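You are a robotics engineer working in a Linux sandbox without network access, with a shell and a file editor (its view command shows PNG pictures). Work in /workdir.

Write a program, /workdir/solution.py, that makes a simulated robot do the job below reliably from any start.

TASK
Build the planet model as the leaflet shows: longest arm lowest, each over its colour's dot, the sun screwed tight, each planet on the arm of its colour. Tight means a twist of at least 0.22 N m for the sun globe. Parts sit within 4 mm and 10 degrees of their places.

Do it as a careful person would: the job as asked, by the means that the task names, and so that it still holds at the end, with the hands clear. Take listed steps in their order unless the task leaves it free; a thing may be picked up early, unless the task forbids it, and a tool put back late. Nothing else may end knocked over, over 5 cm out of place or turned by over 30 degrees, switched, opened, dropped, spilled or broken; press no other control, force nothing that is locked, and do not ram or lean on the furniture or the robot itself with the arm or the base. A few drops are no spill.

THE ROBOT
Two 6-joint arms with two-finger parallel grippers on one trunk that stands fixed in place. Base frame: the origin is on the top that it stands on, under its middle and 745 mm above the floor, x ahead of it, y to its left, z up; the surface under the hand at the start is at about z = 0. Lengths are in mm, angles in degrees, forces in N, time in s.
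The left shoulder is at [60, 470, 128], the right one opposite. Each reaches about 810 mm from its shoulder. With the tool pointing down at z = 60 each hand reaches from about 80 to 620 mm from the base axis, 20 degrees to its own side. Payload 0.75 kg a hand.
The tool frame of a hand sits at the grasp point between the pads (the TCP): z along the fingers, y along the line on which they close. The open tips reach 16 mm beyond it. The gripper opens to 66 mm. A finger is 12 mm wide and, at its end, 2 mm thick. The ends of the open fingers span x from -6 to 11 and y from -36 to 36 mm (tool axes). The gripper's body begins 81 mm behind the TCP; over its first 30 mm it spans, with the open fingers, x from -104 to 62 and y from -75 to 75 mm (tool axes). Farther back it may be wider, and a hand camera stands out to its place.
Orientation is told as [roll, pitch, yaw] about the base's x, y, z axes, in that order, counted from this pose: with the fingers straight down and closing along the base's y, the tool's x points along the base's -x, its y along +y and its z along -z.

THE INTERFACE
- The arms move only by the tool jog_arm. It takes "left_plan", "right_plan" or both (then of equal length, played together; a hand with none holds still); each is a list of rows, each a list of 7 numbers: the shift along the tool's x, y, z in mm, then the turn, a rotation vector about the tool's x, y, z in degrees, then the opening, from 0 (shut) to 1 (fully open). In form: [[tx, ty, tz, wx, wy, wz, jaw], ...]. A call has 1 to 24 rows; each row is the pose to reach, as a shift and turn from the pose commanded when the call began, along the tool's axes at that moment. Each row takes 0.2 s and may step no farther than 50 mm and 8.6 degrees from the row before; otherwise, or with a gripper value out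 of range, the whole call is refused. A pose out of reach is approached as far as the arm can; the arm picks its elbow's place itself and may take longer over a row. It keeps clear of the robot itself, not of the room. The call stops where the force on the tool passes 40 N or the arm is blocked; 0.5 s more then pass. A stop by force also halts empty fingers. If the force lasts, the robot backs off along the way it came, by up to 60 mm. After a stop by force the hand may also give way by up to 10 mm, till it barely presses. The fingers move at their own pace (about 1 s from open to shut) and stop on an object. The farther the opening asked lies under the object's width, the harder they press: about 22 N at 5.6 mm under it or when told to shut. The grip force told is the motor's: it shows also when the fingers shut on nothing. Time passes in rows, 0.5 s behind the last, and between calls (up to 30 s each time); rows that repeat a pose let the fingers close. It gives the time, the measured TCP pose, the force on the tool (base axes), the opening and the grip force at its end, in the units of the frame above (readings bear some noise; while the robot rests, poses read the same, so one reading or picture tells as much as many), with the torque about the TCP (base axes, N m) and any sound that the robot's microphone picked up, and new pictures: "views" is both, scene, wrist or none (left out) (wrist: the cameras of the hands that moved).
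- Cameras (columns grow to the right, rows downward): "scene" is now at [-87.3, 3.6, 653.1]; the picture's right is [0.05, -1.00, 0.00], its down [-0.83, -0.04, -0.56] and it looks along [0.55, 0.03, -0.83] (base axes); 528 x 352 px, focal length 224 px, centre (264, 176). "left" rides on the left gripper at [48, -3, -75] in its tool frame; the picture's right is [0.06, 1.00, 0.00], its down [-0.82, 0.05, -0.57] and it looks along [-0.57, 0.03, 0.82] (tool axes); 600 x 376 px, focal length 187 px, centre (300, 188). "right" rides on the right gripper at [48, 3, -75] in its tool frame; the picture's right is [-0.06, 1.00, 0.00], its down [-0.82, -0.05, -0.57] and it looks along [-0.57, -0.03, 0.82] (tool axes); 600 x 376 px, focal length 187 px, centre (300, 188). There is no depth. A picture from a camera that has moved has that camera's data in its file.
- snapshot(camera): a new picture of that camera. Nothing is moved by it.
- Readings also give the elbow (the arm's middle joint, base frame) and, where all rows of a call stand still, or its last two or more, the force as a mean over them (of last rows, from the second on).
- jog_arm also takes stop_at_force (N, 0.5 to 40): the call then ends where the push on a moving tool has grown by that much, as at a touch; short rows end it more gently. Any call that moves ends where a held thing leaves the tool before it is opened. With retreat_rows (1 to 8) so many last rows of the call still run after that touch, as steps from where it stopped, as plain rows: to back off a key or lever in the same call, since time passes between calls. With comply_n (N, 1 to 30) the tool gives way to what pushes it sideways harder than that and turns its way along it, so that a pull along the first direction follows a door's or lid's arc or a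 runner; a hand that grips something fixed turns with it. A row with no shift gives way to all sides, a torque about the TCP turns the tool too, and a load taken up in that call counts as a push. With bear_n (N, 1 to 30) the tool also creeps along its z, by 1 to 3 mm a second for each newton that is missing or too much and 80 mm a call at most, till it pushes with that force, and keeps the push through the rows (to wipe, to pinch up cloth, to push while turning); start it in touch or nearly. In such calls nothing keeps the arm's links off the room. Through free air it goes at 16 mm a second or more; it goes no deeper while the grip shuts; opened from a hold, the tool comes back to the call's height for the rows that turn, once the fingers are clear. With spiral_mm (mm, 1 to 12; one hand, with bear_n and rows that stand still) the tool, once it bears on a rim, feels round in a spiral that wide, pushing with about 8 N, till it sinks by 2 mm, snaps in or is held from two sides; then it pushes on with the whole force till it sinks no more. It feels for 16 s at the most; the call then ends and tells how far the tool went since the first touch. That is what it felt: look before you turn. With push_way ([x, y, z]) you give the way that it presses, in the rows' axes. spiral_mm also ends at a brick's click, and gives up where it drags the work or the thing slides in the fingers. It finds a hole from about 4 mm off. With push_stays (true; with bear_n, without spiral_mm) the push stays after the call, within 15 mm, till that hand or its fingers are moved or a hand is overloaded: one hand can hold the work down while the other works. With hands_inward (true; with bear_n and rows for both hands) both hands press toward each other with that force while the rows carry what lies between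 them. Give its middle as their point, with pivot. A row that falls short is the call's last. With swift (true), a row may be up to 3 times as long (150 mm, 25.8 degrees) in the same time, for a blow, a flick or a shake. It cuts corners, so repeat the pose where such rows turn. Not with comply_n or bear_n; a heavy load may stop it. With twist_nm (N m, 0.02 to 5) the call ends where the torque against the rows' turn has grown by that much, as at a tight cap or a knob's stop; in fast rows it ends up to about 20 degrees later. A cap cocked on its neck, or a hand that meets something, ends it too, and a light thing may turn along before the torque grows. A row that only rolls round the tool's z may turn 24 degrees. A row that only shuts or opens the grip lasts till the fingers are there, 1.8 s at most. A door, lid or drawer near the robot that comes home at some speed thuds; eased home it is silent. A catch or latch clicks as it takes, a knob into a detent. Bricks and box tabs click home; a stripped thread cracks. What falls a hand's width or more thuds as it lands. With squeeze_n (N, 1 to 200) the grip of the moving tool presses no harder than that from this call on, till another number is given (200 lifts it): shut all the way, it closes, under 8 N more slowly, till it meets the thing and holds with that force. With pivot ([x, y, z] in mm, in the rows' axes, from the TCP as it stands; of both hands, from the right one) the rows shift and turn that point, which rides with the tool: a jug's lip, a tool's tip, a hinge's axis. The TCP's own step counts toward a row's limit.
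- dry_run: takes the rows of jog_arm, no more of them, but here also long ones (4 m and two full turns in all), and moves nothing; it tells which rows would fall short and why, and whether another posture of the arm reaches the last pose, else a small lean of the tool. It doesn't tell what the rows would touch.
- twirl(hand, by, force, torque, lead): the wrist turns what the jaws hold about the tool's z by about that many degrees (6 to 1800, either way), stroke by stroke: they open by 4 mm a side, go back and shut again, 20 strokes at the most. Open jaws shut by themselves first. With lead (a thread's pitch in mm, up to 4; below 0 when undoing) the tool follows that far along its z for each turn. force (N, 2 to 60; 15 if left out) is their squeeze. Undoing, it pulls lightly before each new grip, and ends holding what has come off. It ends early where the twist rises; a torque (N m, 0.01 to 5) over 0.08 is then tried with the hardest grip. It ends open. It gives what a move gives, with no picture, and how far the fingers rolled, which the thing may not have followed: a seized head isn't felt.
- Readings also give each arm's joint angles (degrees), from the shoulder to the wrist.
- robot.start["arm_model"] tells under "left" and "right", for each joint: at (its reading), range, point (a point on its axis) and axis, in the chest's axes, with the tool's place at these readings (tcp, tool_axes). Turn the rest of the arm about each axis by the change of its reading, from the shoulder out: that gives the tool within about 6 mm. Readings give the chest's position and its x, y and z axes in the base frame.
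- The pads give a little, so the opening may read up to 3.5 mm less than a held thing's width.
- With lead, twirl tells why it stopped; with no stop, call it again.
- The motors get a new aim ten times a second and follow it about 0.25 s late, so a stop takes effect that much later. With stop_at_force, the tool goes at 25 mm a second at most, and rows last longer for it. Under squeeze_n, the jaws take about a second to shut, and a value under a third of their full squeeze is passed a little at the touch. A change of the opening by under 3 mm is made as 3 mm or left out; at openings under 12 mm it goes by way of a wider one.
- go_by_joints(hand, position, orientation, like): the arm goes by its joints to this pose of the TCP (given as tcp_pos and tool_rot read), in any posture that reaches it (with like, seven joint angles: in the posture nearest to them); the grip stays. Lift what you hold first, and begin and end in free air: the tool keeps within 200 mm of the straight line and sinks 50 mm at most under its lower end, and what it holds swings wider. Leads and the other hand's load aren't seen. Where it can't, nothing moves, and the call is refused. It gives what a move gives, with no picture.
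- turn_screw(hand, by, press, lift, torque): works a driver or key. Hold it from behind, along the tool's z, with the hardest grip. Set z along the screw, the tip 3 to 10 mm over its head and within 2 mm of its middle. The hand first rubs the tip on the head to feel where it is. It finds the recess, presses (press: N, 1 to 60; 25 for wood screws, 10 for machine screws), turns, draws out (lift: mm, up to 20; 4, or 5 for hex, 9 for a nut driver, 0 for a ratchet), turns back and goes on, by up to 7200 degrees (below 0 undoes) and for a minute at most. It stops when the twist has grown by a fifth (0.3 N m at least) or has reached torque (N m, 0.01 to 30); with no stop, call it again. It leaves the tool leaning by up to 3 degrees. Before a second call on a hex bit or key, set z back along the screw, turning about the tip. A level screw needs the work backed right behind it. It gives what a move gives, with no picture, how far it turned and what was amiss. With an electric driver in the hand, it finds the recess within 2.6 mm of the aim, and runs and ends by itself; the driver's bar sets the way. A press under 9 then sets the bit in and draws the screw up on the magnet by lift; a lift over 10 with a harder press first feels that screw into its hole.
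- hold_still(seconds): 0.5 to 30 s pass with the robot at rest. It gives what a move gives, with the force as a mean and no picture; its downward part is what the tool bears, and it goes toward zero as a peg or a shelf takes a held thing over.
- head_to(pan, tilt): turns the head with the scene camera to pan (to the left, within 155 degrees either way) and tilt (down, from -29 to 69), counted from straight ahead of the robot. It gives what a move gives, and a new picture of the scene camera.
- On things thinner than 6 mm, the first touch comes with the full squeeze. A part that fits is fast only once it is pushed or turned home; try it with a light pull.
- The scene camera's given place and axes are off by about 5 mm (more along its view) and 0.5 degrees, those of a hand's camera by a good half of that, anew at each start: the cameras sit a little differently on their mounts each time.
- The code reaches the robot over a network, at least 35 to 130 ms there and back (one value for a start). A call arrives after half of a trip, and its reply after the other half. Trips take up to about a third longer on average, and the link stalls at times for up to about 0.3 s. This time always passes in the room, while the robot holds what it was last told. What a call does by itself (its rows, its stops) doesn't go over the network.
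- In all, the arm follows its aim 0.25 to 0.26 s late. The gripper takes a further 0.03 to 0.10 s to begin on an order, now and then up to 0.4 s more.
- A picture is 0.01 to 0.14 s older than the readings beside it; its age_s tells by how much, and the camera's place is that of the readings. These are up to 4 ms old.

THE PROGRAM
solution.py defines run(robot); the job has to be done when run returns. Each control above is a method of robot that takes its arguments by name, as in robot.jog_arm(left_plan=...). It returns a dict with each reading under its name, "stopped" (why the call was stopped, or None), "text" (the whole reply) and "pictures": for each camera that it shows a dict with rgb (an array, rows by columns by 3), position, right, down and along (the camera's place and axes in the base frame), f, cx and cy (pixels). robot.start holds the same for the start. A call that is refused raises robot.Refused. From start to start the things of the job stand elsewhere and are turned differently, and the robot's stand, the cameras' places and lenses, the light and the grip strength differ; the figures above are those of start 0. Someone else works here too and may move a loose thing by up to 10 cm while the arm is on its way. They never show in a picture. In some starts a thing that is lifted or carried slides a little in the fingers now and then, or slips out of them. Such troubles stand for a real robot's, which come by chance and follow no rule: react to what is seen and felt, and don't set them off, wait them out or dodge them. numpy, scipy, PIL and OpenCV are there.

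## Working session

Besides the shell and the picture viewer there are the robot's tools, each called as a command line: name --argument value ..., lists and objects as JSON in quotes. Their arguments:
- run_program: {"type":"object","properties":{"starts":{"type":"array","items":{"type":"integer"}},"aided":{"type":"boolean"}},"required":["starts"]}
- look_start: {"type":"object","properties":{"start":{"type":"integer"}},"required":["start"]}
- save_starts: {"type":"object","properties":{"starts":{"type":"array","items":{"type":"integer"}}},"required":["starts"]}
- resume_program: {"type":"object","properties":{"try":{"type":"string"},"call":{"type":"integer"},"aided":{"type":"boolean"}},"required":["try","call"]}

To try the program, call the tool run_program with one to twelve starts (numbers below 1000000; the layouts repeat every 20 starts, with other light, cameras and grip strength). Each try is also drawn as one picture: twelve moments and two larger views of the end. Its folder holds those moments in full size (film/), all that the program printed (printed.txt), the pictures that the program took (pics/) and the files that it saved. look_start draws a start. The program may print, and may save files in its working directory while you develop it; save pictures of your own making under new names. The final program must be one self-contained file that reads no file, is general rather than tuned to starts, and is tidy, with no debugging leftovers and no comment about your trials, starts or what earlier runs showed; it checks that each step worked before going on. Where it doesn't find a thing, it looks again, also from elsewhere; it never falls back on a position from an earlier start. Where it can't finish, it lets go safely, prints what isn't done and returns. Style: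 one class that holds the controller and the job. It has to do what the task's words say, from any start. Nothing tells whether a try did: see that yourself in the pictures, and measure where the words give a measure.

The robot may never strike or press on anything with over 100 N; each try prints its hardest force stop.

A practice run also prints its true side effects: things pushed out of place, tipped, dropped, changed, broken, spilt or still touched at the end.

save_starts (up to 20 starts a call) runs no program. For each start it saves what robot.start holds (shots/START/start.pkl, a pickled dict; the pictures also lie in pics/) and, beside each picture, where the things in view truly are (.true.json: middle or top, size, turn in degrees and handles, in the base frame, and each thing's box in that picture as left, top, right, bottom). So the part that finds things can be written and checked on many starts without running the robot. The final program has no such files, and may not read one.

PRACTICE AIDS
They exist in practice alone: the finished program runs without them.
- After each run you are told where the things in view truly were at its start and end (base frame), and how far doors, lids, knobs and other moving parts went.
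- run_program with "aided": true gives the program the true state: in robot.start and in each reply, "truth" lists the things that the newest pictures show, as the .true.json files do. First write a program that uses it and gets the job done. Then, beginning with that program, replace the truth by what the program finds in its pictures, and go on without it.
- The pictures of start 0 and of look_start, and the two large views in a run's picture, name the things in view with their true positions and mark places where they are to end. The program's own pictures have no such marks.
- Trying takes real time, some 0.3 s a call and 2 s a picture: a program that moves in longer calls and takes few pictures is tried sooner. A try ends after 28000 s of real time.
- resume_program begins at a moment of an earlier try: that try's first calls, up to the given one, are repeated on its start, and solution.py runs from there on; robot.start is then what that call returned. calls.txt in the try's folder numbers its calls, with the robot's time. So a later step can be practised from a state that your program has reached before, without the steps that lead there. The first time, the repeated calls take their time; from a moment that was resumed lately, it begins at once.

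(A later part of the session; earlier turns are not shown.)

```bash
cd /workdir && cat src/70_globes.py src/80_main.py; cat g.sh lg.sh tmp/ed.py
```

```text
    def socket_of(self, part):
        """The mouth that takes a globe's foot, as a pose in the room, and the solids round it in that pose's frame."""
        arm = ("arm", "grey" if part == SUN else part[1])
        reach, height = ARMS[arm[1]]
        mouth = UP * (POST_TOP - self.seat_of(arm)[2, 3]) if part == SUN else np.array([reach, 0, height])
        solids = solids_of(arm)[5:7] if part == SUN else solids_of(arm)[:3]
        return self.base @ self.seat_of(arm) @ frame(mouth), [(material, corners - mouth, 0) for material, corners, _ in solids]

    def see_socket(self, view, socket, spread):
        """Corrects the pose of the mouth that the held globe is meant for, across the line of sight."""
        part, grip = self.held[view["camera"]]
        solids = screens_of(part, inv(socket) @ view["tool"] @ grip) + self.socket_of(part)[1]
        sight = pointed(socket, unit(socket[:3, 3] - view["pose"][:3, 3]))
        found, support = self.fit([view], solids, socket, [spread, spread] + [0.01] * 4, (2 * spread + 1, 3, 2, 1.5, 1.2), sight)
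        self.note("socket", support, (found[:3, 3] - socket[:3, 3]) @ view["tool"][:3, :3])
        if support > 0.3:
            return found
        if self.update_base(view) > 4:
            raise Trouble("the base has been moved")
        return socket

    def insert_globe(self, hand):
        """Brings the held globe's foot into its mouth; returns the mouth's pose.

        The camera tells least about the foot's distance. Where the foot is blocked, its height tells that.
        """
        part, grip = self.held[hand]
        turn = self.mounting(hand, part, grip, self.reading[hand + "_gripper_width"])[:3, :3]

        def foot():
            return apply(self.held[hand][1], foot_of(part[1]))

        def foot_at(place):
            return frame(place - turn @ foot_of(part[1]), turn) @ inv(self.held[hand][1])

        hovers = (foot_at(self.socket_of(part)[0][:3, 3] + UP * height) for height in (55, 40, 28))
        self.travel(hand, next((pose for pose in hovers if self.posture(hand, pose) is not None), foot_at(self.socket_of(part)[0][:3, 3] + UP * 18)))
        view = self.look(hand)
        if self.fit_base(view, self.base)[1] > 0.45:
            self.update_base(view)
        self.check_held(hand, view, 12)
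        socket = self.see_socket(view, self.socket_of(part)[0], 3.0)
        self.glide(hand, foot_at(socket[:3, 3] + UP * 14), 10)
        depths = np.linspace(-4, 4, 81)
        belief = np.zeros_like(depths)
        for offset in np.vstack([np.zeros((4, 3)), circle(0.9, 0, 4), circle(1.8, 0, 5)]):
            self.glide(hand, foot_at(socket[:3, 3] + UP * 6), 4, rest=1)
            view = self.look(hand)
            self.check_held(hand, view, 12)
            socket = self.see_socket(view, socket, 1.5)
            errors = depths[:, None] * unit(socket[:3, 3] - view["pose"][:3, 3])
            best = np.argmax(belief - 0.5 * (depths / 1.2) ** 2)
            aim = socket[:3, 3] - errors[best] + offset
            left = self.settle(hand, foot_at(aim + UP * 4.5), foot(), 0.25, tries=9)
            self.sink(hand, apply(self.tool(hand), foot())[2] - aim[2] + 6, foot(), 1.5)
            view = self.look(hand)
            socket = self.see_socket(view, socket, 1.0)
            misses = apply(self.see_ball(view, part, view["tool"] @ self.held[hand][1])[0], foot_of(part[1])) - socket[:3, 3] + errors
            ahead = unit(errors[-1] * [1, 1, 0])
            self.note("try", depths[best], left, misses[40] @ ahead, misses[40] @ np.cross(UP, ahead), misses[40, 2], (apply(self.tool(hand), foot()) - aim)[2])
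            if misses[best, 2] < -2.8:
                return frame(-errors[best]) @ socket
            aside = norm(misses[:, :2], axis=1)
            rests = -np.clip((1.05 - aside) / 0.8, 0, 1)
            belief = 0.7 * belief + np.log(np.exp(-0.5 * ((misses[:, 2] - rests) / 0.4) ** 2) * soft(aside - 0.4, 0.2) + 0.01)
            self.sink(hand, -6, foot(), 2.0)
        raise Trouble(f"{name_of(part)} doesn't go into its place")

    def mount_globe(self, hand):
        """Sets the held sun on the stud, or the held planet into its cup, and checks that it stays there."""
        part = self.held[hand][0]
        socket = self.insert_globe(hand)
        foot = apply(self.held[hand][1], foot_of(part[1]))
        for _ in range(0 if part == SUN else 3):
            rest = apply(self.tool(hand), foot)[2] - socket[2, 3] + PEG_LENGTH
            self.note("rest", rest, self.reading[hand + "_force"])
            if rest < 2.5:
                break
            self.sink(hand, rest + 1, foot, 1.5)
        self.loose[part] = self.tool(hand) @ self.held[hand][1]
        self.let_go(hand)
        seat = frame(socket[:3, 3] + UP * (GLOBES[part[1]] + (8 if part == SUN else 1)))
        pose, support = self.fit([self.look(hand)], solids_of(part)[:-1], seat, [0.5, 0.5, 4, 0.01, 0.01, 0.01], (8, 4, 2, 1.5))
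        self.note("mounted", part, pose[:3, 3] - seat[:3, 3], support)
        if support < 0.35 or norm(pose[:3, 3] - seat[:3, 3]) > (6 if part == SUN else 3.5):
            raise Trouble(f"{name_of(part)} isn't seated")
        self.mounted[part] = self.seat_of(part)
        del self.loose[part]

    # ------------------------------------------------------------------ screwing the sun on

    def roll(self, hand, angle, **options):
        """Turns the wrist alone, clockwise as seen from above; returns the twist that it then holds."""
        steps = np.linspace(0, angle, int(abs(angle) / 7.5) + 2)[1:]
        self.send(hand, [self.command[hand] + np.eye(6)[5] * step for step in steps], **options)
        return self.reading[hand + "_ft_torque"][2]

    def straddle_sun(self, hand):
        """Puts the open fingers round the sun with the wrist wound back; returns how far the sun is above its seat."""
        def wound_back(centre):
            return frame(centre + UP * 7, tool_turn(azimuth(centre - SHOULDER[hand]) + STROKE / 2, 0))

        self.grip(hand, 64, squeeze_n=200)
        if norm(self.tool(hand)[:3, 3] - self.base[:3, 3] - UP * self.mounted[SUN][2, 3]) > 22:
            self.travel(hand, raised(wound_back(apply(self.base, self.mounted[SUN][:3, 3])), 45))
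            if self.update_base(self.look(hand)) > 5:
                raise Trouble("the base has been moved")
            self.glide(hand, wound_back(apply(self.base, self.mounted[SUN][:3, 3] + UP * 4)), 6)
        self.roll(hand, -STROKE / 2 - self.joints(hand)[5])
        view = self.look(hand)
        self.update_base(view)
        pose, support = self.fit([view], solids_of(SUN)[:1], self.base @ raised(self.mounted[SUN], 2.5), [1, 1, 4, 0.01, 0.01, 0.01], (7, 4, 2, 1.5))
        self.note("sun", (inv(self.base) @ pose)[:3, 3], support)
        if support < 0.4:
            del self.mounted[SUN]
            raise Trouble("the sun isn't on the stud")
        self.settle(hand, wound_back(pose[:3, 3]), (0, 0, 7), 0.6, 1.5, 1.0, 4)
        return (inv(self.base) @ pose)[2, 3] - self.mounted[SUN][2, 3]

    def screw_sun(self, hand):
        """Runs the sun down its thread with a light grip that would slip, then tightens it."""
        gap, stiff, idle = np.inf, False, []
        for _ in range(16):
            before, gap = gap, self.straddle_sun(hand)
            if stiff and gap > 2.5:
                self.roll(hand, STROKE)
                self.grip(hand, 0)
                self.roll(hand, -STROKE)
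                gap, stiff = np.inf, False
            elif stiff or gap > before - 0.3:
                stiff = False
                if self.tighten(hand, np.clip(np.median(idle or [0.08]), 0.03, 0.15)) and self.straddle_sun(hand) < 2.5:
                    self.tight = True
                    return self.let_go(hand)
            else:
                self.grip(hand, 0, squeeze_n=7)
                try:
                    idle += [self.roll(hand, STROKE / 2, twist_nm=0.1) for _ in range(2)]
                except Trouble:
                    stiff = True
        raise Trouble("the sun doesn't get tight")

    def tighten(self, hand, idle):
        """Turns the sun in small steps, bearing down so that the base stays; returns whether it reached its twist.

        `idle` is what the wrist's torque reads while the sun runs freely.
        """
        self.grip(hand, 0)
        self.sink(hand, 8, step=2.0)
        twists, turned, loaded = [0.0], 0.0, 0.0
        while turned < STROKE and loaded < 36 and np.mean(twists[-2:]) < TWIST:
            step = np.clip((TWIST - twists[-1]) * 20, 1.5, 7)
            twists.append(self.roll(hand, step) - idle)
            turned, loaded = turned + step, loaded + step * (twists[-1] > 0.12)
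        self.note("tighten", idle, turned, np.array(twists))
        self.roll(hand, -1.5)
        self.sink(hand, -0.5)
        return np.mean(twists[-2:]) > TWIST - 0.05

    # ------------------------------------------------------------------ the job

    def get_ready(self):
        """Calibrates both hands and finds everything on the table."""
        self.base = frame([310, 20, 0])
        for hand in SHOULDER:
            self.take_command(hand)
        for hand in SHOULDER:
            self.park(hand)
        self.find_base()
        for hand in SHOULDER:
            views = self.take_stock(hand, [part for part in PARTS if (part[0] == "arm") == (hand == "left")])
        self.board, self.ready = self.find_board(views), True

    def fetch(self, part):
        hand, views = self.inspect(part)
        plan = self.plan_pick(hand, part, True) or self.plan_pick(hand, part, False)
        if plan is None:
            raise Trouble(f"there is no way to take {name_of(part)}")
        self.pick(hand, part, views, *plan)

    def well_held(self, hand):
        """Whether the held part can be mounted from its present grip."""
        part, grip = self.held[hand]
        if part[0] == "arm":
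            fit = norm(grip[:2, 3]) < 12 and grip[2, 2] < -0.85
        else:
            fit = self.foot_shows(part[1], grip[:3, 2])
        return fit and self.unseen < 2 and self.mounting(hand, part, grip, self.reading[hand + "_gripper_width"]) is not None

    def advance(self, part):
        """One step toward having a part mounted."""
        hand = next(iter(self.held), None)
        if not self.ready:
            self.get_ready()
        elif hand and (self.held[hand][0] != part or not self.lost_base and self.overreach(self.base).max() <= self.leeway
                       and not self.well_held(hand)):
            self.put_down(self.use(hand))
        elif self.lost_base:
            self.look_at_base(self.use(hand or self.hand_for(self.base[:3, 3])))
        elif self.overreach(self.base).max() > self.leeway:
            self.move_base()
        elif part in self.mounted:
            self.screw_sun(self.use("right"))
        elif hand is None:
            self.fetch(part)
        else:
            (self.mount_arm if part[0] == "arm" else self.mount_globe)(self.use(hand))

    def recover(self):
        """After a trouble: gets both hands into free air and finds out what they hold."""
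        for hand in SHOULDER:
            if hand in self.held and self.held[hand][0] == BASE:
                self.sink(hand, (self.tool(hand) @ self.held[hand][1])[2, 3], step=3.0)
                self.base, self.lost_base = self.tool(hand) @ self.held.pop(hand)[1], True
            if self.reading[hand + "_gripper_width"] < 4:
                self.held.pop(hand, None)
            if hand not in self.held and self.jaw[hand] == 0:
                self.grip(hand, self.reading[hand + "_gripper_width"] + 10, squeeze_n=200)
            height = self.tool(hand)[2, 3]
            if height < 180:
                self.glide(hand, self.true_pose(hand, self.above(hand, self.joints(hand), max(160 - height, 30))), 8, rest=1)
                self.take_command(hand)
            if hand in self.held:
                self.see_held(hand, self.look(hand))

    def done(self, part):
        return part in self.mounted and (part != SUN or self.tight)

    def install(self, part):
        """Works on a part until it is mounted, or gives up after too many troubles; returns whether it is done."""
        failures = 0
        for _ in range(30):
            if self.done(part) or failures > 10:
                break
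            try:
                if self.trouble:
                    self.recover()
                self.trouble = None
                self.advance(part)
            except (Trouble, self.robot.Refused) as trouble:
                self.trouble, failures = trouble, failures + 1
                self.note("TROUBLE", trouble)
            self.checkpoint(part)
        if not self.done(part):
            print(f"Gave up on {name_of(part)}: {self.trouble}")
        return self.done(part)

    def review(self):
        """Looks the model over from three sides and takes globes that aren't in their places off the list."""
        views = self.look_at(self.use("right"), self.base[:3, 3] + UP * HEX_TOP, (0, 50, -50), 25, 260)
        supports = {part: [] for part in self.mounted if part[0] == "globe"}
        for view in views:
            self.update_base(view)
            for part in supports:
                seat = self.base @ self.mounted[part]
                pose, support = self.fit([view], solids_of(part)[:-1], seat, [1, 1, 1, 0.01, 0.01, 0.01], (4, 2, 1.5))
                supports[part].append(support * (norm(pose[:3, 3] - seat[:3, 3]) < 5))
        self.note("review", {part[1]: np.round(values, 2).tolist() for part, values in supports.items()})
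        for part, values in supports.items():
            if len(values) > 1 and max(values) < 0.15:
                del self.mounted[part]
                self.tight &= part != SUN

    def stand_clear(self):
        """Lays down what a hand still holds and takes both hands away."""
        for _ in range(4):
            try:
                if self.trouble:
                    self.recover()
                for hand in list(self.held):
                    self.put_down(hand)
                for hand in SHOULDER:
                    self.park(hand)
                return
            except (Trouble, self.robot.Refused) as trouble:
                self.trouble = trouble

    def build(self):
        """Does the whole job and tells what is left undone."""
        for _ in range(2):
            if not all(self.install(part) for part in PARTS if part not in PLANETS):
                break
            if all([self.install(part) for part in PLANETS]):
                try:
                    self.review()
                except (Trouble, self.robot.Refused) as trouble:
                    self.trouble = trouble
            if all(map(self.done, PARTS)):
                break
        self.stand_clear()
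        left = [name_of(part) for part in PARTS if not self.done(part)]
        print("Not done: " + ", ".join(left) if left else "The planet model is built.")
#!/bin/bash
# g.sh run from to [exclude] [width]
awk -v a=$2 -v b=$3 '{c=substr($1,3)+0; if(c>=a&&c<=b) print}' /workdir/runs/$1/log.txt | grep -vE "located|STATE|${4:-zzzz}" | sed -E "s/ t[0-9]+ w[0-9]+\]/]/; s/[(),']//g; s/np.float64//g; s/ +/ /g; s/\[ /[/g; s/ \]/]/g" | cut -c1-${5:-140}
#!/bin/bash
# lg.sh run n [grep-v pattern]
tail -n ${2:-20} /workdir/runs/$1/log.txt | grep -v -E "${3:-zzzz}" | sed -E "s/ w[0-9]+\]/]/; s/[(),']//g; s/np.float64//g; s/ +/ /g; s/\[ /[/g" | cut -c1-${4:-150}
def sub(f,a,b,n=1):
    f=[x for x in __import__('glob').glob('/workdir/src/*.py') if x.split('/')[-1].startswith(str(f))][0]
    s=open(f).read(); assert s.count(a)>=1,(f,a); open(f,'w').write(s.replace(a,b,n))
def method(name,new):
    """replace a method (or delete with '')"""
    import glob,re
    for f in sorted(glob.glob('/workdir/src/*.py')):
        s=open(f).read(); m=re.search(r'(    @staticmethod\n)?    def %s\('%name,s)
        if m:
            e=re.compile(r'\n(    @staticmethod|    def |    # ---)').search(s,m.end()); j=e.start()+1 if e else len(s)
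            new=new.strip('\n'); open(f,'w').write(s[:m.start()]+(new+('\n\n' if e else '\n') if new else '')+s[j:]); return
    raise KeyError(name)
```

run_program --starts '[0,1,2,4,5,6,10,12,13,15,18,19]' --aided true

```text
start 0: the program ran to its end; ended at 260 s after 137 calls; force stops 0; side effects: none; picture: runs/031_start0/film.png
truly, at the start (base frame, mm): planet model base middle [354.0, 97.0, 60.0], turned -38.0 degrees; purple planet arm middle [302.0, 352.0, 55.0], turned 1.0 degrees; neptune globe middle [364.0, -173.0, 27.0], turned 107.0 degrees; teal planet arm middle [292.0, 468.0, 50.0], turned 1.0 degrees; uranus globe middle [183.0, -440.0, 10.0], turned -36.0 degrees; yellow planet arm middle [286.0, 294.0, 44.0], turned 1.0 degrees; saturn globe middle [340.0, -265.0, 33.0], turned 180.0 degrees; orange planet arm middle [277.0, 410.0, 39.0], turned 1.0 degrees; jupiter globe middle [422.0, -147.0, 34.0], turned 142.0 degrees; red planet arm middle [443.0, 412.0, 33.0], turned -179.0 degrees; mars globe middle [255.0, -298.0, 23.0], turned -67.0 degrees; blue planet arm middle [451.0, 296.0, 28.0], turned -179.0 degrees; earth globe middle [340.0, -345.0, 27.0], turned 180.0 degrees; white planet arm middle [455.0, 470.0, 22.0], turned -179.0 degrees; venus globe middle [191.0, -185.0, 25.0], turned 175.0 degrees; grey planet arm middle [463.0, 354.0, 17.0], turned -179.0 degrees
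truly, at the end (base frame, mm): planet model base middle [255.0, -6.0, 60.0], turned 152.0 degrees; purple planet arm middle [189.0, 30.0, 65.0], turned 151.0 degrees; neptune globe middle [364.0, -173.0, 27.0], turned 107.0 degrees; teal planet arm middle [292.0, 468.0, 50.0], turned 1.0 degrees; uranus globe middle [183.0, -440.0, 10.0], turned -36.0 degrees; yellow planet arm middle [286.0, 294.0, 44.0], turned 1.0 degrees; saturn globe middle [340.0, -265.0, 33.0], turned 180.0 degrees; orange planet arm middle [277.0, 410.0, 39.0], turned 1.0 degrees; jupiter globe middle [422.0, -147.0, 34.0], turned 142.0 degrees; red planet arm middle [443.0, 412.0, 33.0], turned -179.0 degrees; mars globe middle [255.0, -298.0, 23.0], turned -67.0 degrees; blue planet arm middle [451.0, 296.0, 28.0], turned -179.0 degrees; earth globe middle [340.0, -345.0, 27.0], turned 180.0 degrees; white planet arm middle [456.0, 470.0, 22.0], turned -179.0 degrees; venus globe middle [191.0, -185.0, 25.0], turned 175.0 degrees; grey planet arm middle [463.0, 354.0, 17.0], turned -179.0 degrees

start 1: the program ran to its end; ended at 1488 s after 754 calls; force stops 0; side effects: planet saturn is still touched; picture: runs/031_start1/film.png
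truly, at the start (base frame, mm): planet model base middle [284.0, 14.0, 60.0], turned -110.0 degrees; purple planet arm middle [270.0, 298.0, 55.0], turned -2.0 degrees; neptune globe middle [445.0, -184.0, 19.0], turned -119.0 degrees; teal planet arm middle [266.0, 414.0, 50.0], turned -2.0 degrees; uranus globe middle [195.0, -232.0, 18.0], turned 29.0 degrees; yellow planet arm middle [252.0, 241.0, 44.0], turned -2.0 degrees; saturn globe middle [340.0, -315.0, 33.0], turned 180.0 degrees; orange planet arm middle [248.0, 357.0, 39.0], turned -2.0 degrees; jupiter globe middle [459.0, -245.0, 34.0], turned 70.0 degrees; red planet arm middle [414.0, 352.0, 33.0], turned 178.0 degrees; mars globe middle [238.0, -357.0, 23.0], turned 170.0 degrees; blue planet arm middle [417.0, 236.0, 28.0], turned 178.0 degrees; earth globe middle [386.0, -219.0, 25.0], turned -158.0 degrees; white planet arm middle [429.0, 409.0, 22.0], turned 178.0 degrees; venus globe middle [291.0, -371.0, 25.0], turned -154.0 degrees; grey planet arm middle [432.0, 293.0, 17.0], turned 178.0 degrees
truly, at the end (base frame, mm): planet model base middle [266.0, -17.0, 60.0], turned 150.0 degrees; purple planet arm middle [202.0, 22.0, 65.0], turned 149.0 degrees; neptune globe middle [445.0, -184.0, 19.0], turned -119.0 degrees; teal planet arm middle [324.0, -51.0, 71.0], turned -30.0 degrees; uranus globe middle [195.0, -232.0, 18.0], turned 29.0 degrees; yellow planet arm middle [266.0, -76.0, 76.0], turned -90.0 degrees; saturn globe middle [266.0, -142.0, 189.0], turned -150.0 degrees; orange planet arm middle [266.0, 34.0, 82.0], turned 90.0 degrees; jupiter globe middle [266.0, 91.0, 127.0], turned 99.0 degrees; red planet arm middle [229.0, -38.0, 87.0], turned -150.0 degrees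; mars globe middle [186.0, -63.0, 116.0], turned -148.0 degrees; blue planet arm middle [298.0, 1.0, 92.0], turned 29.0 degrees; earth globe middle [335.0, 22.0, 118.0], turned -88.0 degrees; white planet arm middle [241.0, -2.0, 98.0], turned 149.0 degrees; venus globe middle [210.0, 16.0, 118.0], turned -115.0 degrees; grey planet arm middle [286.0, -29.0, 103.0], turned -31.0 degrees

start 2: the program ran to its end; ended at 226 s after 75 calls; force stops 0; side effects: none; picture: runs/031_start2/film.png
truly, at the start (base frame, mm): planet model base middle [311.0, -67.0, 60.0], turned 73.0 degrees; purple planet arm middle [263.0, 249.0, 55.0], turned -4.0 degrees; neptune globe middle [360.0, -309.0, 27.0], turned -7.0 degrees; teal planet arm middle [224.0, 377.0, 50.0], turned -7.0 degrees; uranus globe middle [165.0, -393.0, 20.0], turned 112.0 degrees; yellow planet arm middle [192.0, 200.0, 44.0], turned 172.0 degrees; saturn globe middle [340.0, -365.0, 33.0], turned 180.0 degrees; orange planet arm middle [243.0, 308.0, 39.0], turned -4.0 degrees; jupiter globe middle [440.0, -234.0, 26.0], turned -79.0 degrees; red planet arm middle [341.0, 155.0, 34.0], turned 104.0 degrees; mars globe middle [175.0, -272.0, 7.0], turned 78.0 degrees; blue planet arm middle [436.0, 150.0, 29.0], turned 45.0 degrees; earth globe middle [494.0, -331.0, 17.0], turned -15.0 degrees; white planet arm middle [426.0, 355.0, 22.0], turned 176.0 degrees; venus globe middle [200.0, -318.0, 25.0], turned -64.0 degrees; grey planet arm middle [425.0, 239.0, 17.0], turned 176.0 degrees
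truly, at the end (base frame, mm): planet model base middle [273.0, -9.0, 60.0], turned 143.0 degrees; purple planet arm middle [260.0, 246.0, 55.0], turned -3.0 degrees; neptune globe middle [360.0, -309.0, 27.0], turned -7.0 degrees; teal planet arm middle [224.0, 377.0, 50.0], turned -7.0 degrees; uranus globe middle [165.0, -393.0, 20.0], turned 112.0 degrees; yellow planet arm middle [192.0, 200.0, 44.0], turned 172.0 degrees; saturn globe middle [340.0, -365.0, 33.0], turned 180.0 degrees; orange planet arm middle [243.0, 308.0, 39.0], turned -4.0 degrees; jupiter globe middle [440.0, -234.0, 26.0], turned -79.0 degrees; red planet arm middle [341.0, 155.0, 34.0], turned 104.0 degrees; mars globe middle [175.0, -272.0, 7.0], turned 78.0 degrees; blue planet arm middle [436.0, 150.0, 29.0], turned 45.0 degrees; earth globe middle [494.0, -331.0, 17.0], turned -15.0 degrees; white planet arm middle [426.0, 355.0, 22.0], turned 176.0 degrees; venus globe middle [200.0, -318.0, 25.0], turned -64.0 degrees; grey planet arm middle [425.0, 239.0, 17.0], turned 176.0 degrees

start 4: the program ran to its end; ended at 677 s after 387 calls; force stops 0; side effects: planet arm6 is still touched; picture: runs/031_start4/film.png
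truly, at the start (base frame, mm): planet model base middle [260.0, 91.0, 60.0], turned -174.0 degrees; purple planet arm middle [269.0, 368.0, 55.0], turned -11.0 degrees; neptune globe middle [440.0, -265.0, 29.0], turned -180.0 degrees; teal planet arm middle [284.0, 484.0, 50.0], turned -11.0 degrees; uranus globe middle [197.0, -364.0, 28.0], turned 150.0 degrees; yellow planet arm middle [173.0, 321.0, 44.0], turned -179.0 degrees; saturn globe middle [340.0, -265.0, 33.0], turned -180.0 degrees; orange planet arm middle [257.0, 430.0, 39.0], turned -11.0 degrees; jupiter globe middle [384.0, -180.0, 34.0], turned 59.0 degrees; red planet arm middle [420.0, 398.0, 33.0], turned 169.0 degrees; mars globe middle [258.0, -192.0, 23.0], turned 44.0 degrees; blue planet arm middle [387.0, 257.0, 28.0], turned -20.0 degrees; earth globe middle [340.0, -345.0, 27.0], turned -180.0 degrees; white planet arm middle [444.0, 452.0, 22.0], turned 169.0 degrees; venus globe middle [167.0, -183.0, 17.0], turned -103.0 degrees; grey planet arm middle [428.0, 337.0, 17.0], turned 169.0 degrees
truly, at the end (base frame, mm): planet model base middle [245.0, -7.0, 60.0], turned 147.0 degrees; purple planet arm middle [183.0, 34.0, 65.0], turned 147.0 degrees; neptune globe middle [440.0, -265.0, 29.0], turned -180.0 degrees; teal planet arm middle [301.0, -43.0, 70.0], turned -33.0 degrees; uranus globe middle [197.0, -364.0, 28.0], turned 150.0 degrees; yellow planet arm middle [242.0, -66.0, 76.0], turned -93.0 degrees; saturn globe middle [340.0, -265.0, 33.0], turned -180.0 degrees; orange planet arm middle [248.0, 44.0, 82.0], turned 87.0 degrees; jupiter globe middle [384.0, -180.0, 34.0], turned 59.0 degrees; red planet arm middle [206.0, -27.0, 86.0], turned -153.0 degrees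; mars globe middle [258.0, -192.0, 23.0], turned 44.0 degrees; blue planet arm middle [278.0, 10.0, 92.0], turned 27.0 degrees; earth globe middle [340.0, -345.0, 27.0], turned -180.0 degrees; white planet arm middle [220.0, 10.0, 117.0], turned 146.0 degrees; venus globe middle [167.0, -183.0, 17.0], turned -103.0 degrees; mercury globe middle [321.0, -209.0, 22.0], turned -19.0 degrees

start 5: the program ran to its end; ended at 507 s after 289 calls; force stops 0; side effects: planet arm3 is still touched; picture: runs/031_start5/film.png
truly, at the start (base frame, mm): planet model base middle [266.0, 121.0, 60.0], turned -116.0 degrees; purple planet arm middle [277.0, 426.0, 55.0], turned -2.0 degrees; neptune globe middle [440.0, -215.0, 29.0], turned 180.0 degrees; teal planet arm middle [274.0, 542.0, 50.0], turned -2.0 degrees; uranus globe middle [146.0, -215.0, 20.0], turned -24.0 degrees; yellow planet arm middle [258.0, 369.0, 44.0], turned -2.0 degrees; saturn globe middle [340.0, -215.0, 33.0], turned 180.0 degrees; orange planet arm middle [255.0, 485.0, 39.0], turned -2.0 degrees; jupiter globe middle [428.0, -86.0, 26.0], turned -2.0 degrees; red planet arm middle [421.0, 478.0, 33.0], turned 178.0 degrees; mars globe middle [144.0, -293.0, 15.0], turned -41.0 degrees; blue planet arm middle [395.0, 361.0, 28.0], turned -19.0 degrees; earth globe middle [340.0, -295.0, 27.0], turned 180.0 degrees; white planet arm middle [437.0, 535.0, 22.0], turned 178.0 degrees; venus globe middle [215.0, -314.0, 25.0], turned -129.0 degrees; grey planet arm middle [438.0, 419.0, 17.0], turned 178.0 degrees
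truly, at the end (base frame, mm): planet model base middle [267.0, 6.0, 60.0], turned 143.0 degrees; purple planet arm middle [208.0, 52.0, 65.0], turned 142.0 degrees; neptune globe middle [440.0, -215.0, 29.0], turned 180.0 degrees; teal planet arm middle [321.0, -36.0, 68.0], turned -37.0 degrees; uranus globe middle [146.0, -215.0, 20.0], turned -24.0 degrees; yellow planet arm middle [261.0, -54.0, 74.0], turned -97.0 degrees; saturn globe middle [340.0, -215.0, 33.0], turned 180.0 degrees; orange planet arm middle [274.0, 57.0, 166.0], turned 83.0 degrees; jupiter globe middle [428.0, -86.0, 26.0], turned -2.0 degrees; red planet arm middle [421.0, 478.0, 33.0], turned 178.0 degrees; mars globe middle [144.0, -293.0, 15.0], turned -41.0 degrees; blue planet arm middle [395.0, 361.0, 28.0], turned -19.0 degrees; earth globe middle [340.0, -295.0, 27.0], turned 180.0 degrees; venus globe middle [215.0, -314.0, 25.0], turned -129.0 degrees; grey planet arm middle [438.0, 419.0, 17.0], turned 178.0 degrees; mercury globe middle [387.0, -136.0, 22.0], turned 131.0 degrees

start 6: the program ran to its end; ended at 607 s after 336 calls; force stops 0; side effects: planet board0 is still touched; picture: runs/031_start6/film.png
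truly, at the start (base frame, mm): planet model base middle [344.0, 36.0, 60.0], turned -82.0 degrees; purple planet arm middle [294.0, 362.0, 55.0], turned -3.0 degrees; neptune globe middle [473.0, -202.0, 27.0], turned -146.0 degrees; teal planet arm middle [291.0, 478.0, 50.0], turned -3.0 degrees; uranus globe middle [236.0, -381.0, 28.0], turned 59.0 degrees; yellow planet arm middle [275.0, 305.0, 44.0], turned -3.0 degrees; saturn globe middle [340.0, -265.0, 33.0], turned 180.0 degrees; orange planet arm middle [272.0, 421.0, 39.0], turned -3.0 degrees; jupiter globe middle [354.0, -139.0, 26.0], turned 12.0 degrees; red planet arm middle [438.0, 413.0, 33.0], turned 177.0 degrees; mars globe middle [284.0, -208.0, 23.0], turned 154.0 degrees; blue planet arm middle [392.0, 232.0, 20.0], turned -163.0 degrees; earth globe middle [323.0, -326.0, 25.0], turned -22.0 degrees; white planet arm middle [454.0, 470.0, 22.0], turned 177.0 degrees; venus globe middle [200.0, -302.0, 25.0], turned -77.0 degrees; grey planet arm middle [455.0, 354.0, 17.0], turned 177.0 degrees
truly, at the end (base frame, mm): planet model base middle [271.0, -16.0, 60.0], turned 148.0 degrees; purple planet arm middle [208.0, 25.0, 65.0], turned 147.0 degrees; neptune globe middle [473.0, -202.0, 27.0], turned -146.0 degrees; teal planet arm middle [328.0, -51.0, 71.0], turned -32.0 degrees; uranus globe middle [236.0, -381.0, 28.0], turned 59.0 degrees; yellow planet arm middle [269.0, -75.0, 76.0], turned -92.0 degrees; saturn globe middle [340.0, -265.0, 33.0], turned 180.0 degrees; orange planet arm middle [273.0, 36.0, 81.0], turned 88.0 degrees; jupiter globe middle [354.0, -139.0, 26.0], turned 12.0 degrees; red planet arm middle [233.0, -36.0, 86.0], turned -152.0 degrees; mars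 globe middle [284.0, -208.0, 23.0], turned 154.0 degrees; blue planet arm middle [392.0, 232.0, 20.0], turned -163.0 degrees; earth globe middle [323.0, -326.0, 25.0], turned -22.0 degrees; white planet arm middle [454.0, 470.0, 22.0], turned 177.0 degrees; venus globe middle [200.0, -302.0, 25.0], turned -77.0 degrees; grey planet arm middle [455.0, 354.0, 17.0], turned 177.0 degrees

start 10: the program ran to its end; ended at 328 s after 125 calls; force stops 0; side effects: none; picture: runs/031_start10/film.png
truly, at the start (base frame, mm): planet model base middle [351.0, 14.0, 60.0], turned -104.0 degrees; purple planet arm middle [272.0, 274.0, 55.0], turned 1.0 degrees; neptune globe middle [380.0, -268.0, 27.0], turned 4.0 degrees; teal planet arm middle [117.0, 321.0, 10.0], turned -90.0 degrees; uranus globe middle [170.0, -306.0, 20.0], turned -13.0 degrees; yellow planet arm middle [257.0, 216.0, 44.0], turned 1.0 degrees; saturn globe middle [340.0, -365.0, 33.0], turned 180.0 degrees; orange planet arm middle [247.0, 332.0, 39.0], turned 1.0 degrees; jupiter globe middle [456.0, -303.0, 34.0], turned 63.0 degrees; red planet arm middle [413.0, 334.0, 33.0], turned -179.0 degrees; mars globe middle [164.0, -373.0, 15.0], turned 22.0 degrees; blue planet arm middle [421.0, 218.0, 28.0], turned -179.0 degrees; earth globe middle [340.0, -445.0, 27.0], turned 180.0 degrees; white planet arm middle [426.0, 392.0, 22.0], turned -179.0 degrees; venus globe middle [266.0, -325.0, 25.0], turned 169.0 degrees; grey planet arm middle [434.0, 276.0, 17.0], turned -179.0 degrees
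truly, at the end (base frame, mm): planet model base middle [266.0, -16.0, 60.0], turned 145.0 degrees; purple planet arm middle [205.0, 28.0, 65.0], turned 144.0 degrees; neptune globe middle [380.0, -268.0, 27.0], turned 4.0 degrees; teal planet arm middle [138.0, 316.0, 11.0], turned -70.0 degrees; uranus globe middle [170.0, -306.0, 20.0], turned -13.0 degrees; yellow planet arm middle [257.0, 216.0, 44.0], turned 1.0 degrees; saturn globe middle [340.0, -365.0, 33.0], turned 180.0 degrees; orange planet arm middle [247.0, 332.0, 39.0], turned 1.0 degrees; jupiter globe middle [456.0, -303.0, 34.0], turned 63.0 degrees; red planet arm middle [413.0, 334.0, 33.0], turned -179.0 degrees; mars globe middle [164.0, -373.0, 15.0], turned 22.0 degrees; blue planet arm middle [421.0, 218.0, 28.0], turned -179.0 degrees; earth globe middle [340.0, -445.0, 27.0], turned 180.0 degrees; white planet arm middle [426.0, 392.0, 22.0], turned -179.0 degrees; venus globe middle [266.0, -325.0, 25.0], turned 169.0 degrees; grey planet arm middle [434.0, 276.0, 17.0], turned -179.0 degrees

start 12: the program ran to its end; ended at 1701 s after 896 calls; force stops 0; side effects: planet saturn is still touched; picture: runs/031_start12/film.png
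truly, at the start (base frame, mm): planet model base middle [244.0, 8.0, 60.0], turned -92.0 degrees; purple planet arm middle [305.0, 299.0, 55.0], turned 1.0 degrees; neptune globe middle [500.0, -180.0, 19.0], turned 163.0 degrees; teal planet arm middle [296.0, 415.0, 50.0], turned 1.0 degrees; uranus globe middle [224.0, -324.0, 28.0], turned 9.0 degrees; yellow planet arm middle [290.0, 241.0, 44.0], turned 1.0 degrees; saturn globe middle [340.0, -315.0, 33.0], turned 180.0 degrees; orange planet arm middle [280.0, 357.0, 39.0], turned 1.0 degrees; jupiter globe middle [487.0, -259.0, 34.0], turned 65.0 degrees; red planet arm middle [433.0, 182.0, 30.0], turned -37.0 degrees; mars globe middle [278.0, -303.0, 23.0], turned 112.0 degrees; blue planet arm middle [434.0, 259.0, 28.0], turned 179.0 degrees; earth globe middle [426.0, -220.0, 24.0], turned 144.0 degrees; white planet arm middle [459.0, 417.0, 22.0], turned -179.0 degrees; venus globe middle [262.0, -380.0, 25.0], turned 177.0 degrees; grey planet arm middle [467.0, 301.0, 17.0], turned -179.0 degrees
truly, at the end (base frame, mm): planet model base middle [262.0, -10.0, 60.0], turned 148.0 degrees; purple planet arm middle [199.0, 31.0, 65.0], turned 147.0 degrees; neptune globe middle [500.0, -180.0, 19.0], turned 163.0 degrees; teal planet arm middle [319.0, -45.0, 71.0], turned -32.0 degrees; uranus globe middle [224.0, -324.0, 28.0], turned 9.0 degrees; yellow planet arm middle [259.0, -68.0, 76.0], turned -92.0 degrees; saturn globe middle [259.0, -132.0, 191.0], turned -154.0 degrees; orange planet arm middle [264.0, 41.0, 82.0], turned 88.0 degrees; jupiter globe middle [266.0, 98.0, 127.0], turned 92.0 degrees; red planet arm middle [224.0, -30.0, 87.0], turned -152.0 degrees; mars globe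 middle [181.0, -53.0, 116.0], turned 160.0 degrees; blue planet arm middle [294.0, 7.0, 92.0], turned 28.0 degrees; earth globe middle [331.0, 27.0, 118.0], turned -51.0 degrees; white planet arm middle [237.0, 6.0, 98.0], turned 148.0 degrees; venus globe middle [206.0, 26.0, 118.0], turned -157.0 degrees; grey planet arm middle [282.0, -22.0, 103.0], turned -33.0 degrees

start 13: the program ran to its end; ended at 739 s after 439 calls; force stops 0; side effects: planet sun is still touched; picture: runs/031_start13/film.png
truly, at the start (base frame, mm): planet model base middle [245.0, 75.0, 60.0], turned 168.0 degrees; purple planet arm middle [277.0, 344.0, 55.0], turned -3.0 degrees; neptune globe middle [383.0, -236.0, 27.0], turned -149.0 degrees; teal planet arm middle [275.0, 461.0, 50.0], turned -3.0 degrees; uranus globe middle [208.0, -375.0, 28.0], turned 55.0 degrees; yellow planet arm middle [258.0, 287.0, 44.0], turned -3.0 degrees; saturn globe middle [324.0, -132.0, 17.0], turned 170.0 degrees; orange planet arm middle [256.0, 404.0, 39.0], turned -3.0 degrees; jupiter globe middle [471.0, -194.0, 34.0], turned 154.0 degrees; red planet arm middle [422.0, 395.0, 33.0], turned 177.0 degrees; mars globe middle [245.0, -225.0, 23.0], turned 36.0 degrees; blue planet arm middle [414.0, 255.0, 28.0], turned -39.0 degrees; earth globe middle [340.0, -345.0, 27.0], turned 180.0 degrees; white planet arm middle [438.0, 452.0, 22.0], turned 177.0 degrees; venus globe middle [196.0, -184.0, 25.0], turned -159.0 degrees; grey planet arm middle [439.0, 336.0, 17.0], turned 177.0 degrees
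truly, at the end (base frame, mm): planet model base middle [259.0, 0.0, 60.0], turned 148.0 degrees; purple planet arm middle [196.0, 40.0, 65.0], turned 147.0 degrees; neptune globe middle [383.0, -236.0, 27.0], turned -149.0 degrees; teal planet arm middle [316.0, -35.0, 71.0], turned -32.0 degrees; uranus globe middle [208.0, -375.0, 28.0], turned 55.0 degrees; yellow planet arm middle [257.0, -59.0, 76.0], turned -92.0 degrees; saturn globe middle [324.0, -132.0, 17.0], turned 170.0 degrees; orange planet arm middle [260.0, 51.0, 81.0], turned 89.0 degrees; jupiter globe middle [471.0, -194.0, 34.0], turned 154.0 degrees; red planet arm middle [221.0, -20.0, 87.0], turned -152.0 degrees; mars globe middle [245.0, -225.0, 23.0], turned 36.0 degrees; blue planet arm middle [291.0, 17.0, 92.0], turned 28.0 degrees; earth globe middle [340.0, -345.0, 27.0], turned 180.0 degrees; white planet arm middle [234.0, 16.0, 98.0], turned 148.0 degrees; venus globe middle [196.0, -184.0, 25.0], turned -159.0 degrees; grey planet arm middle [279.0, -13.0, 103.0], turned -32.0 degrees

start 15: the program ran to its end; ended at 1566 s after 793 calls; force stops 0; side effects: none; picture: runs/031_start15/film.png
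truly, at the start (base frame, mm): planet model base middle [325.0, -40.0, 60.0], turned 159.0 degrees; purple planet arm middle [285.0, 296.0, 55.0], turned 0.0 degrees; neptune globe middle [497.0, -260.0, 19.0], turned 101.0 degrees; teal planet arm middle [258.0, 433.0, 50.0], turned -158.0 degrees; uranus globe middle [152.0, -290.0, 20.0], turned -100.0 degrees; yellow planet arm middle [269.0, 238.0, 44.0], turned 0.0 degrees; saturn globe middle [340.0, -315.0, 33.0], turned 180.0 degrees; orange planet arm middle [261.0, 354.0, 39.0], turned 0.0 degrees; jupiter globe middle [385.0, -249.0, 34.0], turned -161.0 degrees; red planet arm middle [427.0, 354.0, 33.0], turned 180.0 degrees; mars globe middle [303.0, -426.0, 23.0], turned 31.0 degrees; blue planet arm middle [468.0, 212.0, 28.0], turned -78.0 degrees; earth globe middle [340.0, -395.0, 27.0], turned 180.0 degrees; white planet arm middle [440.0, 412.0, 22.0], turned 180.0 degrees; venus globe middle [246.0, -223.0, 25.0], turned 79.0 degrees; grey planet arm middle [447.0, 296.0, 17.0], turned 180.0 degrees
truly, at the end (base frame, mm): planet model base middle [265.0, -8.0, 60.0], turned 149.0 degrees; purple planet arm middle [202.0, 32.0, 65.0], turned 148.0 degrees; neptune globe middle [133.0, 75.0, 121.0], turned -170.0 degrees; teal planet arm middle [322.0, -43.0, 71.0], turned -31.0 degrees; uranus globe middle [385.0, -81.0, 121.0], turned -122.0 degrees; yellow planet arm middle [263.0, -67.0, 76.0], turned -91.0 degrees; saturn globe middle [262.0, -133.0, 124.0], turned -151.0 degrees; orange planet arm middle [266.0, 42.0, 82.0], turned 89.0 degrees; jupiter globe middle [267.0, 100.0, 127.0], turned -132.0 degrees; red planet arm middle [227.0, -29.0, 87.0], turned -151.0 degrees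; mars globe middle [184.0, -53.0, 116.0], turned 91.0 degrees; blue planet arm middle [297.0, 9.0, 92.0], turned 29.0 degrees; earth globe middle [334.0, 29.0, 118.0], turned -140.0 degrees; white planet arm middle [240.0, 7.0, 98.0], turned 148.0 degrees; venus globe middle [209.0, 27.0, 118.0], turned 76.0 degrees; grey planet arm middle [285.0, -21.0, 103.0], turned -32.0 degrees
The planet model is built.

start 18: the program did not end by itself; ended at 127 s after 37 calls; force stops 0; side effects: none; picture: runs/031_start18/film.png
truly, at the start (base frame, mm): planet model base middle [352.0, 25.0, 60.0], turned -80.0 degrees; purple planet arm middle [275.0, 357.0, 55.0], turned 0.0 degrees; neptune globe middle [440.0, -265.0, 29.0], turned 180.0 degrees; teal planet arm middle [268.0, 473.0, 50.0], turned 0.0 degrees; uranus globe middle [299.0, -198.0, 28.0], turned -115.0 degrees; yellow planet arm middle [259.0, 299.0, 44.0], turned 0.0 degrees; saturn globe middle [340.0, -265.0, 33.0], turned 180.0 degrees; orange planet arm middle [252.0, 415.0, 39.0], turned 0.0 degrees; jupiter globe middle [413.0, -212.0, 34.0], turned -110.0 degrees; red planet arm middle [418.0, 414.0, 33.0], turned 180.0 degrees; mars globe middle [173.0, -324.0, 15.0], turned -74.0 degrees; blue planet arm middle [424.0, 298.0, 28.0], turned 180.0 degrees; earth globe middle [507.0, -225.0, 9.0], turned -135.0 degrees; white planet arm middle [431.0, 472.0, 22.0], turned 180.0 degrees; venus globe middle [277.0, -265.0, 25.0], turned -117.0 degrees; grey planet arm middle [437.0, 356.0, 17.0], turned 180.0 degrees
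truly, at the end (base frame, mm): planet model base middle [418.0, 97.0, 60.0], turned -80.0 degrees; purple planet arm middle [275.0, 357.0, 55.0], turned 0.0 degrees; neptune globe middle [440.0, -265.0, 29.0], turned 180.0 degrees; teal planet arm middle [268.0, 473.0, 50.0], turned 0.0 degrees; uranus globe middle [299.0, -198.0, 28.0], turned -115.0 degrees; yellow planet arm middle [259.0, 299.0, 44.0], turned 0.0 degrees; saturn globe middle [340.0, -265.0, 33.0], turned 180.0 degrees; orange planet arm middle [252.0, 415.0, 39.0], turned 0.0 degrees; jupiter globe middle [413.0, -212.0, 34.0], turned -110.0 degrees; red planet arm middle [418.0, 414.0, 33.0], turned 180.0 degrees; mars globe middle [173.0, -324.0, 15.0], turned -74.0 degrees; blue planet arm middle [424.0, 298.0, 28.0], turned 180.0 degrees; earth globe middle [507.0, -225.0, 9.0], turned -135.0 degrees; white planet arm middle [431.0, 472.0, 22.0], turned 180.0 degrees; venus globe middle [277.0, -265.0, 25.0], turned -117.0 degrees; grey planet arm middle [437.0, 356.0, 17.0], turned 180.0 degrees

start 19: the program ran to its end; ended at 803 s after 441 calls; force stops 0; side effects: none; picture: runs/031_start19/film.png
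truly, at the start (base frame, mm): planet model base middle [247.0, 99.0, 60.0], turned 59.0 degrees; purple planet arm middle [303.0, 409.0, 55.0], turned 1.0 degrees; neptune globe middle [440.0, -215.0, 29.0], turned 180.0 degrees; teal planet arm middle [293.0, 524.0, 50.0], turned 1.0 degrees; uranus globe middle [207.0, -228.0, 28.0], turned 144.0 degrees; yellow planet arm middle [288.0, 350.0, 44.0], turned 1.0 degrees; saturn globe middle [340.0, -215.0, 33.0], turned 180.0 degrees; orange planet arm middle [278.0, 466.0, 39.0], turned 1.0 degrees; jupiter globe middle [466.0, -91.0, 26.0], turned 7.0 degrees; red planet arm middle [445.0, 469.0, 33.0], turned -179.0 degrees; mars globe middle [241.0, -183.0, 23.0], turned 23.0 degrees; blue planet arm middle [453.0, 353.0, 28.0], turned -179.0 degrees; earth globe middle [332.0, -331.0, 25.0], turned 55.0 degrees; white planet arm middle [457.0, 527.0, 22.0], turned -179.0 degrees; venus globe middle [234.0, -352.0, 9.0], turned 33.0 degrees; grey planet arm middle [465.0, 411.0, 17.0], turned -179.0 degrees
truly, at the end (base frame, mm): planet model base middle [257.0, 20.0, 60.0], turned 149.0 degrees; purple planet arm middle [194.0, 60.0, 65.0], turned 148.0 degrees; neptune globe middle [440.0, -215.0, 29.0], turned 180.0 degrees; teal planet arm middle [314.0, -14.0, 71.0], turned -31.0 degrees; uranus globe middle [207.0, -228.0, 28.0], turned 144.0 degrees; yellow planet arm middle [256.0, -38.0, 76.0], turned -91.0 degrees; saturn globe middle [340.0, -215.0, 33.0], turned 180.0 degrees; orange planet arm middle [258.0, 71.0, 81.0], turned 90.0 degrees; jupiter globe middle [466.0, -91.0, 26.0], turned 7.0 degrees; red planet arm middle [220.0, 0.0, 87.0], turned -151.0 degrees; mars globe middle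 [241.0, -183.0, 23.0], turned 23.0 degrees; blue planet arm middle [289.0, 38.0, 92.0], turned 29.0 degrees; earth globe middle [332.0, -331.0, 25.0], turned 55.0 degrees; white planet arm middle [232.0, 36.0, 98.0], turned 149.0 degrees; venus globe middle [234.0, -352.0, 9.0], turned 33.0 degrees; grey planet arm middle [277.0, 8.0, 103.0], turned -32.0 degrees
```

```bash
cd /workdir; for s in 0 1 2 4 5 6 10 12 13 18 19; do echo "== $s"; tail -n 9 runs/031_start$s/tb.txt 2>/dev/null | grep -v '^\s*\^' | cut -c1-170; grep TROUBLE runs/031_start$s/log.txt | cut -c1-150; done; cat runs/031_start18/printed.txt | tail; tail -3 runs/031_start18/log.txt; grep TROUBLE runs/031_start15/log.txt
```

```text
== 0
  File "built", line 1868, in install
  File "/workdir/dev/devkit.py", line 48, in checkpoint
    def checkpoint(s,part): s.save(f"{s.robot.n}")
                            ~~~~~~^^^^^^^^^^^^^^^^
  File "/workdir/dev/devkit.py", line 46, in save
    pickle.dump(d,open(f'state_{name}.pkl','wb')); s.note('STATE',name)
    ~~~~~~~~~~~^^^^^^^^^^^^^^^^^^^^^^^^^^^^^^^^^^
_pickle.PicklingError: Can't pickle <class 'Trouble'>: attribute lookup Trouble on builtins failed

[c137 v40 t260 w604] TROUBLE the left hand was stopped: out of reach
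== 1
  File "built", line 1868, in install
  File "/workdir/dev/devkit.py", line 48, in checkpoint
    def checkpoint(s,part): s.save(f"{s.robot.n}")
                            ~~~~~~^^^^^^^^^^^^^^^^
  File "/workdir/dev/devkit.py", line 46, in save
    pickle.dump(d,open(f'state_{name}.pkl','wb')); s.note('STATE',name)
    ~~~~~~~~~~~^^^^^^^^^^^^^^^^^^^^^^^^^^^^^^^^^^
_pickle.PicklingError: Can't pickle <class 'Trouble'>: attribute lookup Trouble on builtins failed

[c754 v168 t1488 w3210] TROUBLE the yellow globe has moved in the fingers
== 2
  File "built", line 1868, in install
  File "/workdir/dev/devkit.py", line 48, in checkpoint
    def checkpoint(s,part): s.save(f"{s.robot.n}")
                            ~~~~~~^^^^^^^^^^^^^^^^
  File "/workdir/dev/devkit.py", line 46, in save
    pickle.dump(d,open(f'state_{name}.pkl','wb')); s.note('STATE',name)
    ~~~~~~~~~~~^^^^^^^^^^^^^^^^^^^^^^^^^^^^^^^^^^
_pickle.PicklingError: Can't pickle <class 'Trouble'>: attribute lookup Trouble on builtins failed

[c75 v35 t226 w538] TROUBLE the left hand was stopped: stopped in row 3 (left hand): the held thing left the tool; the commanded pose is now the measu
== 4
  File "built", line 1868, in install
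  File "/workdir/dev/devkit.py", line 48, in checkpoint
    def checkpoint(s,part): s.save(f"{s.robot.n}")
                            ~~~~~~^^^^^^^^^^^^^^^^
  File "/workdir/dev/devkit.py", line 46, in save
    pickle.dump(d,open(f'state_{name}.pkl','wb')); s.note('STATE',name)
    ~~~~~~~~~~~^^^^^^^^^^^^^^^^^^^^^^^^^^^^^^^^^^
_pickle.PicklingError: Can't pickle <class 'Trouble'>: attribute lookup Trouble on builtins failed

[c387 v86 t677 w1495] TROUBLE the white arm has moved in the fingers
== 5
  File "built", line 1589, in mount_arm
  File "built", line 1580, in aim_at_post
  File "built", line 1496, in check_held
  File "built", line 1483, in see_held
  File "built", line 1451, in see_arm
  File "built", line 983, in fit
  File "built", line 947, in outline
IndexError: list index out of range

== 6
  File "built", line 1868, in install
  File "/workdir/dev/devkit.py", line 48, in checkpoint
    def checkpoint(s,part): s.save(f"{s.robot.n}")
                            ~~~~~~^^^^^^^^^^^^^^^^
  File "/workdir/dev/devkit.py", line 46, in save
    pickle.dump(d,open(f'state_{name}.pkl','wb')); s.note('STATE',name)
    ~~~~~~~~~~~^^^^^^^^^^^^^^^^^^^^^^^^^^^^^^^^^^
_pickle.PicklingError: Can't pickle <class 'Trouble'>: attribute lookup Trouble on builtins failed

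[c336 v76 t607 w1364] TROUBLE the fingers can't get down to the blue arm
== 10
  File "built", line 1868, in install
  File "/workdir/dev/devkit.py", line 48, in checkpoint
    def checkpoint(s,part): s.save(f"{s.robot.n}")
                            ~~~~~~^^^^^^^^^^^^^^^^
  File "/workdir/dev/devkit.py", line 46, in save
    pickle.dump(d,open(f'state_{name}.pkl','wb')); s.note('STATE',name)
    ~~~~~~~~~~~^^^^^^^^^^^^^^^^^^^^^^^^^^^^^^^^^^
_pickle.PicklingError: Can't pickle <class 'Trouble'>: attribute lookup Trouble on builtins failed

[c125 v44 t328 w726] TROUBLE the left hand was stopped: stopped in row 11 (left hand): the held thing left the tool; the commanded pose is now the mea
== 12
  File "built", line 1868, in install
  File "/workdir/dev/devkit.py", line 48, in checkpoint
    def checkpoint(s,part): s.save(f"{s.robot.n}")
                            ~~~~~~^^^^^^^^^^^^^^^^
  File "/workdir/dev/devkit.py", line 46, in save
    pickle.dump(d,open(f'state_{name}.pkl','wb')); s.note('STATE',name)
    ~~~~~~~~~~~^^^^^^^^^^^^^^^^^^^^^^^^^^^^^^^^^^
_pickle.PicklingError: Can't pickle <class 'Trouble'>: attribute lookup Trouble on builtins failed

[c896 v204 t1701 w3557] TROUBLE the yellow globe has moved in the fingers
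== 13
  File "built", line 1868, in install
  File "/workdir/dev/devkit.py", line 48, in checkpoint
    def checkpoint(s,part): s.save(f"{s.robot.n}")
                            ~~~~~~^^^^^^^^^^^^^^^^
  File "/workdir/dev/devkit.py", line 46, in save
    pickle.dump(d,open(f'state_{name}.pkl','wb')); s.note('STATE',name)
    ~~~~~~~~~~~^^^^^^^^^^^^^^^^^^^^^^^^^^^^^^^^^^
_pickle.PicklingError: Can't pickle <class 'Trouble'>: attribute lookup Trouble on builtins failed

[c439 v100 t739 w1615] TROUBLE the base has been moved
== 18
== 19
  File "built", line 1868, in install
  File "/workdir/dev/devkit.py", line 48, in checkpoint
    def checkpoint(s,part): s.save(f"{s.robot.n}")
                            ~~~~~~^^^^^^^^^^^^^^^^
  File "/workdir/dev/devkit.py", line 46, in save
    pickle.dump(d,open(f'state_{name}.pkl','wb')); s.note('STATE',name)
    ~~~~~~~~~~~^^^^^^^^^^^^^^^^^^^^^^^^^^^^^^^^^^
_pickle.PicklingError: Can't pickle <class 'Trouble'>: attribute lookup Trouble on builtins failed

[c441 v115 t803 w1693] TROUBLE the sun is nowhere to be seen
[c36 v29 t115 w216] located ('globe', 'teal') 0.95 0.84 [ 299.65 -197.38   33.79] 0.0
[c36 v29 t115 w218] peg purple [0.31 0.06 0.95] 0.94 22.43
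[c36 v29 t115 w218] located ('globe', 'purple') 0.93 0.92 [ 441.36 -264.85   35.93] 0.0
```

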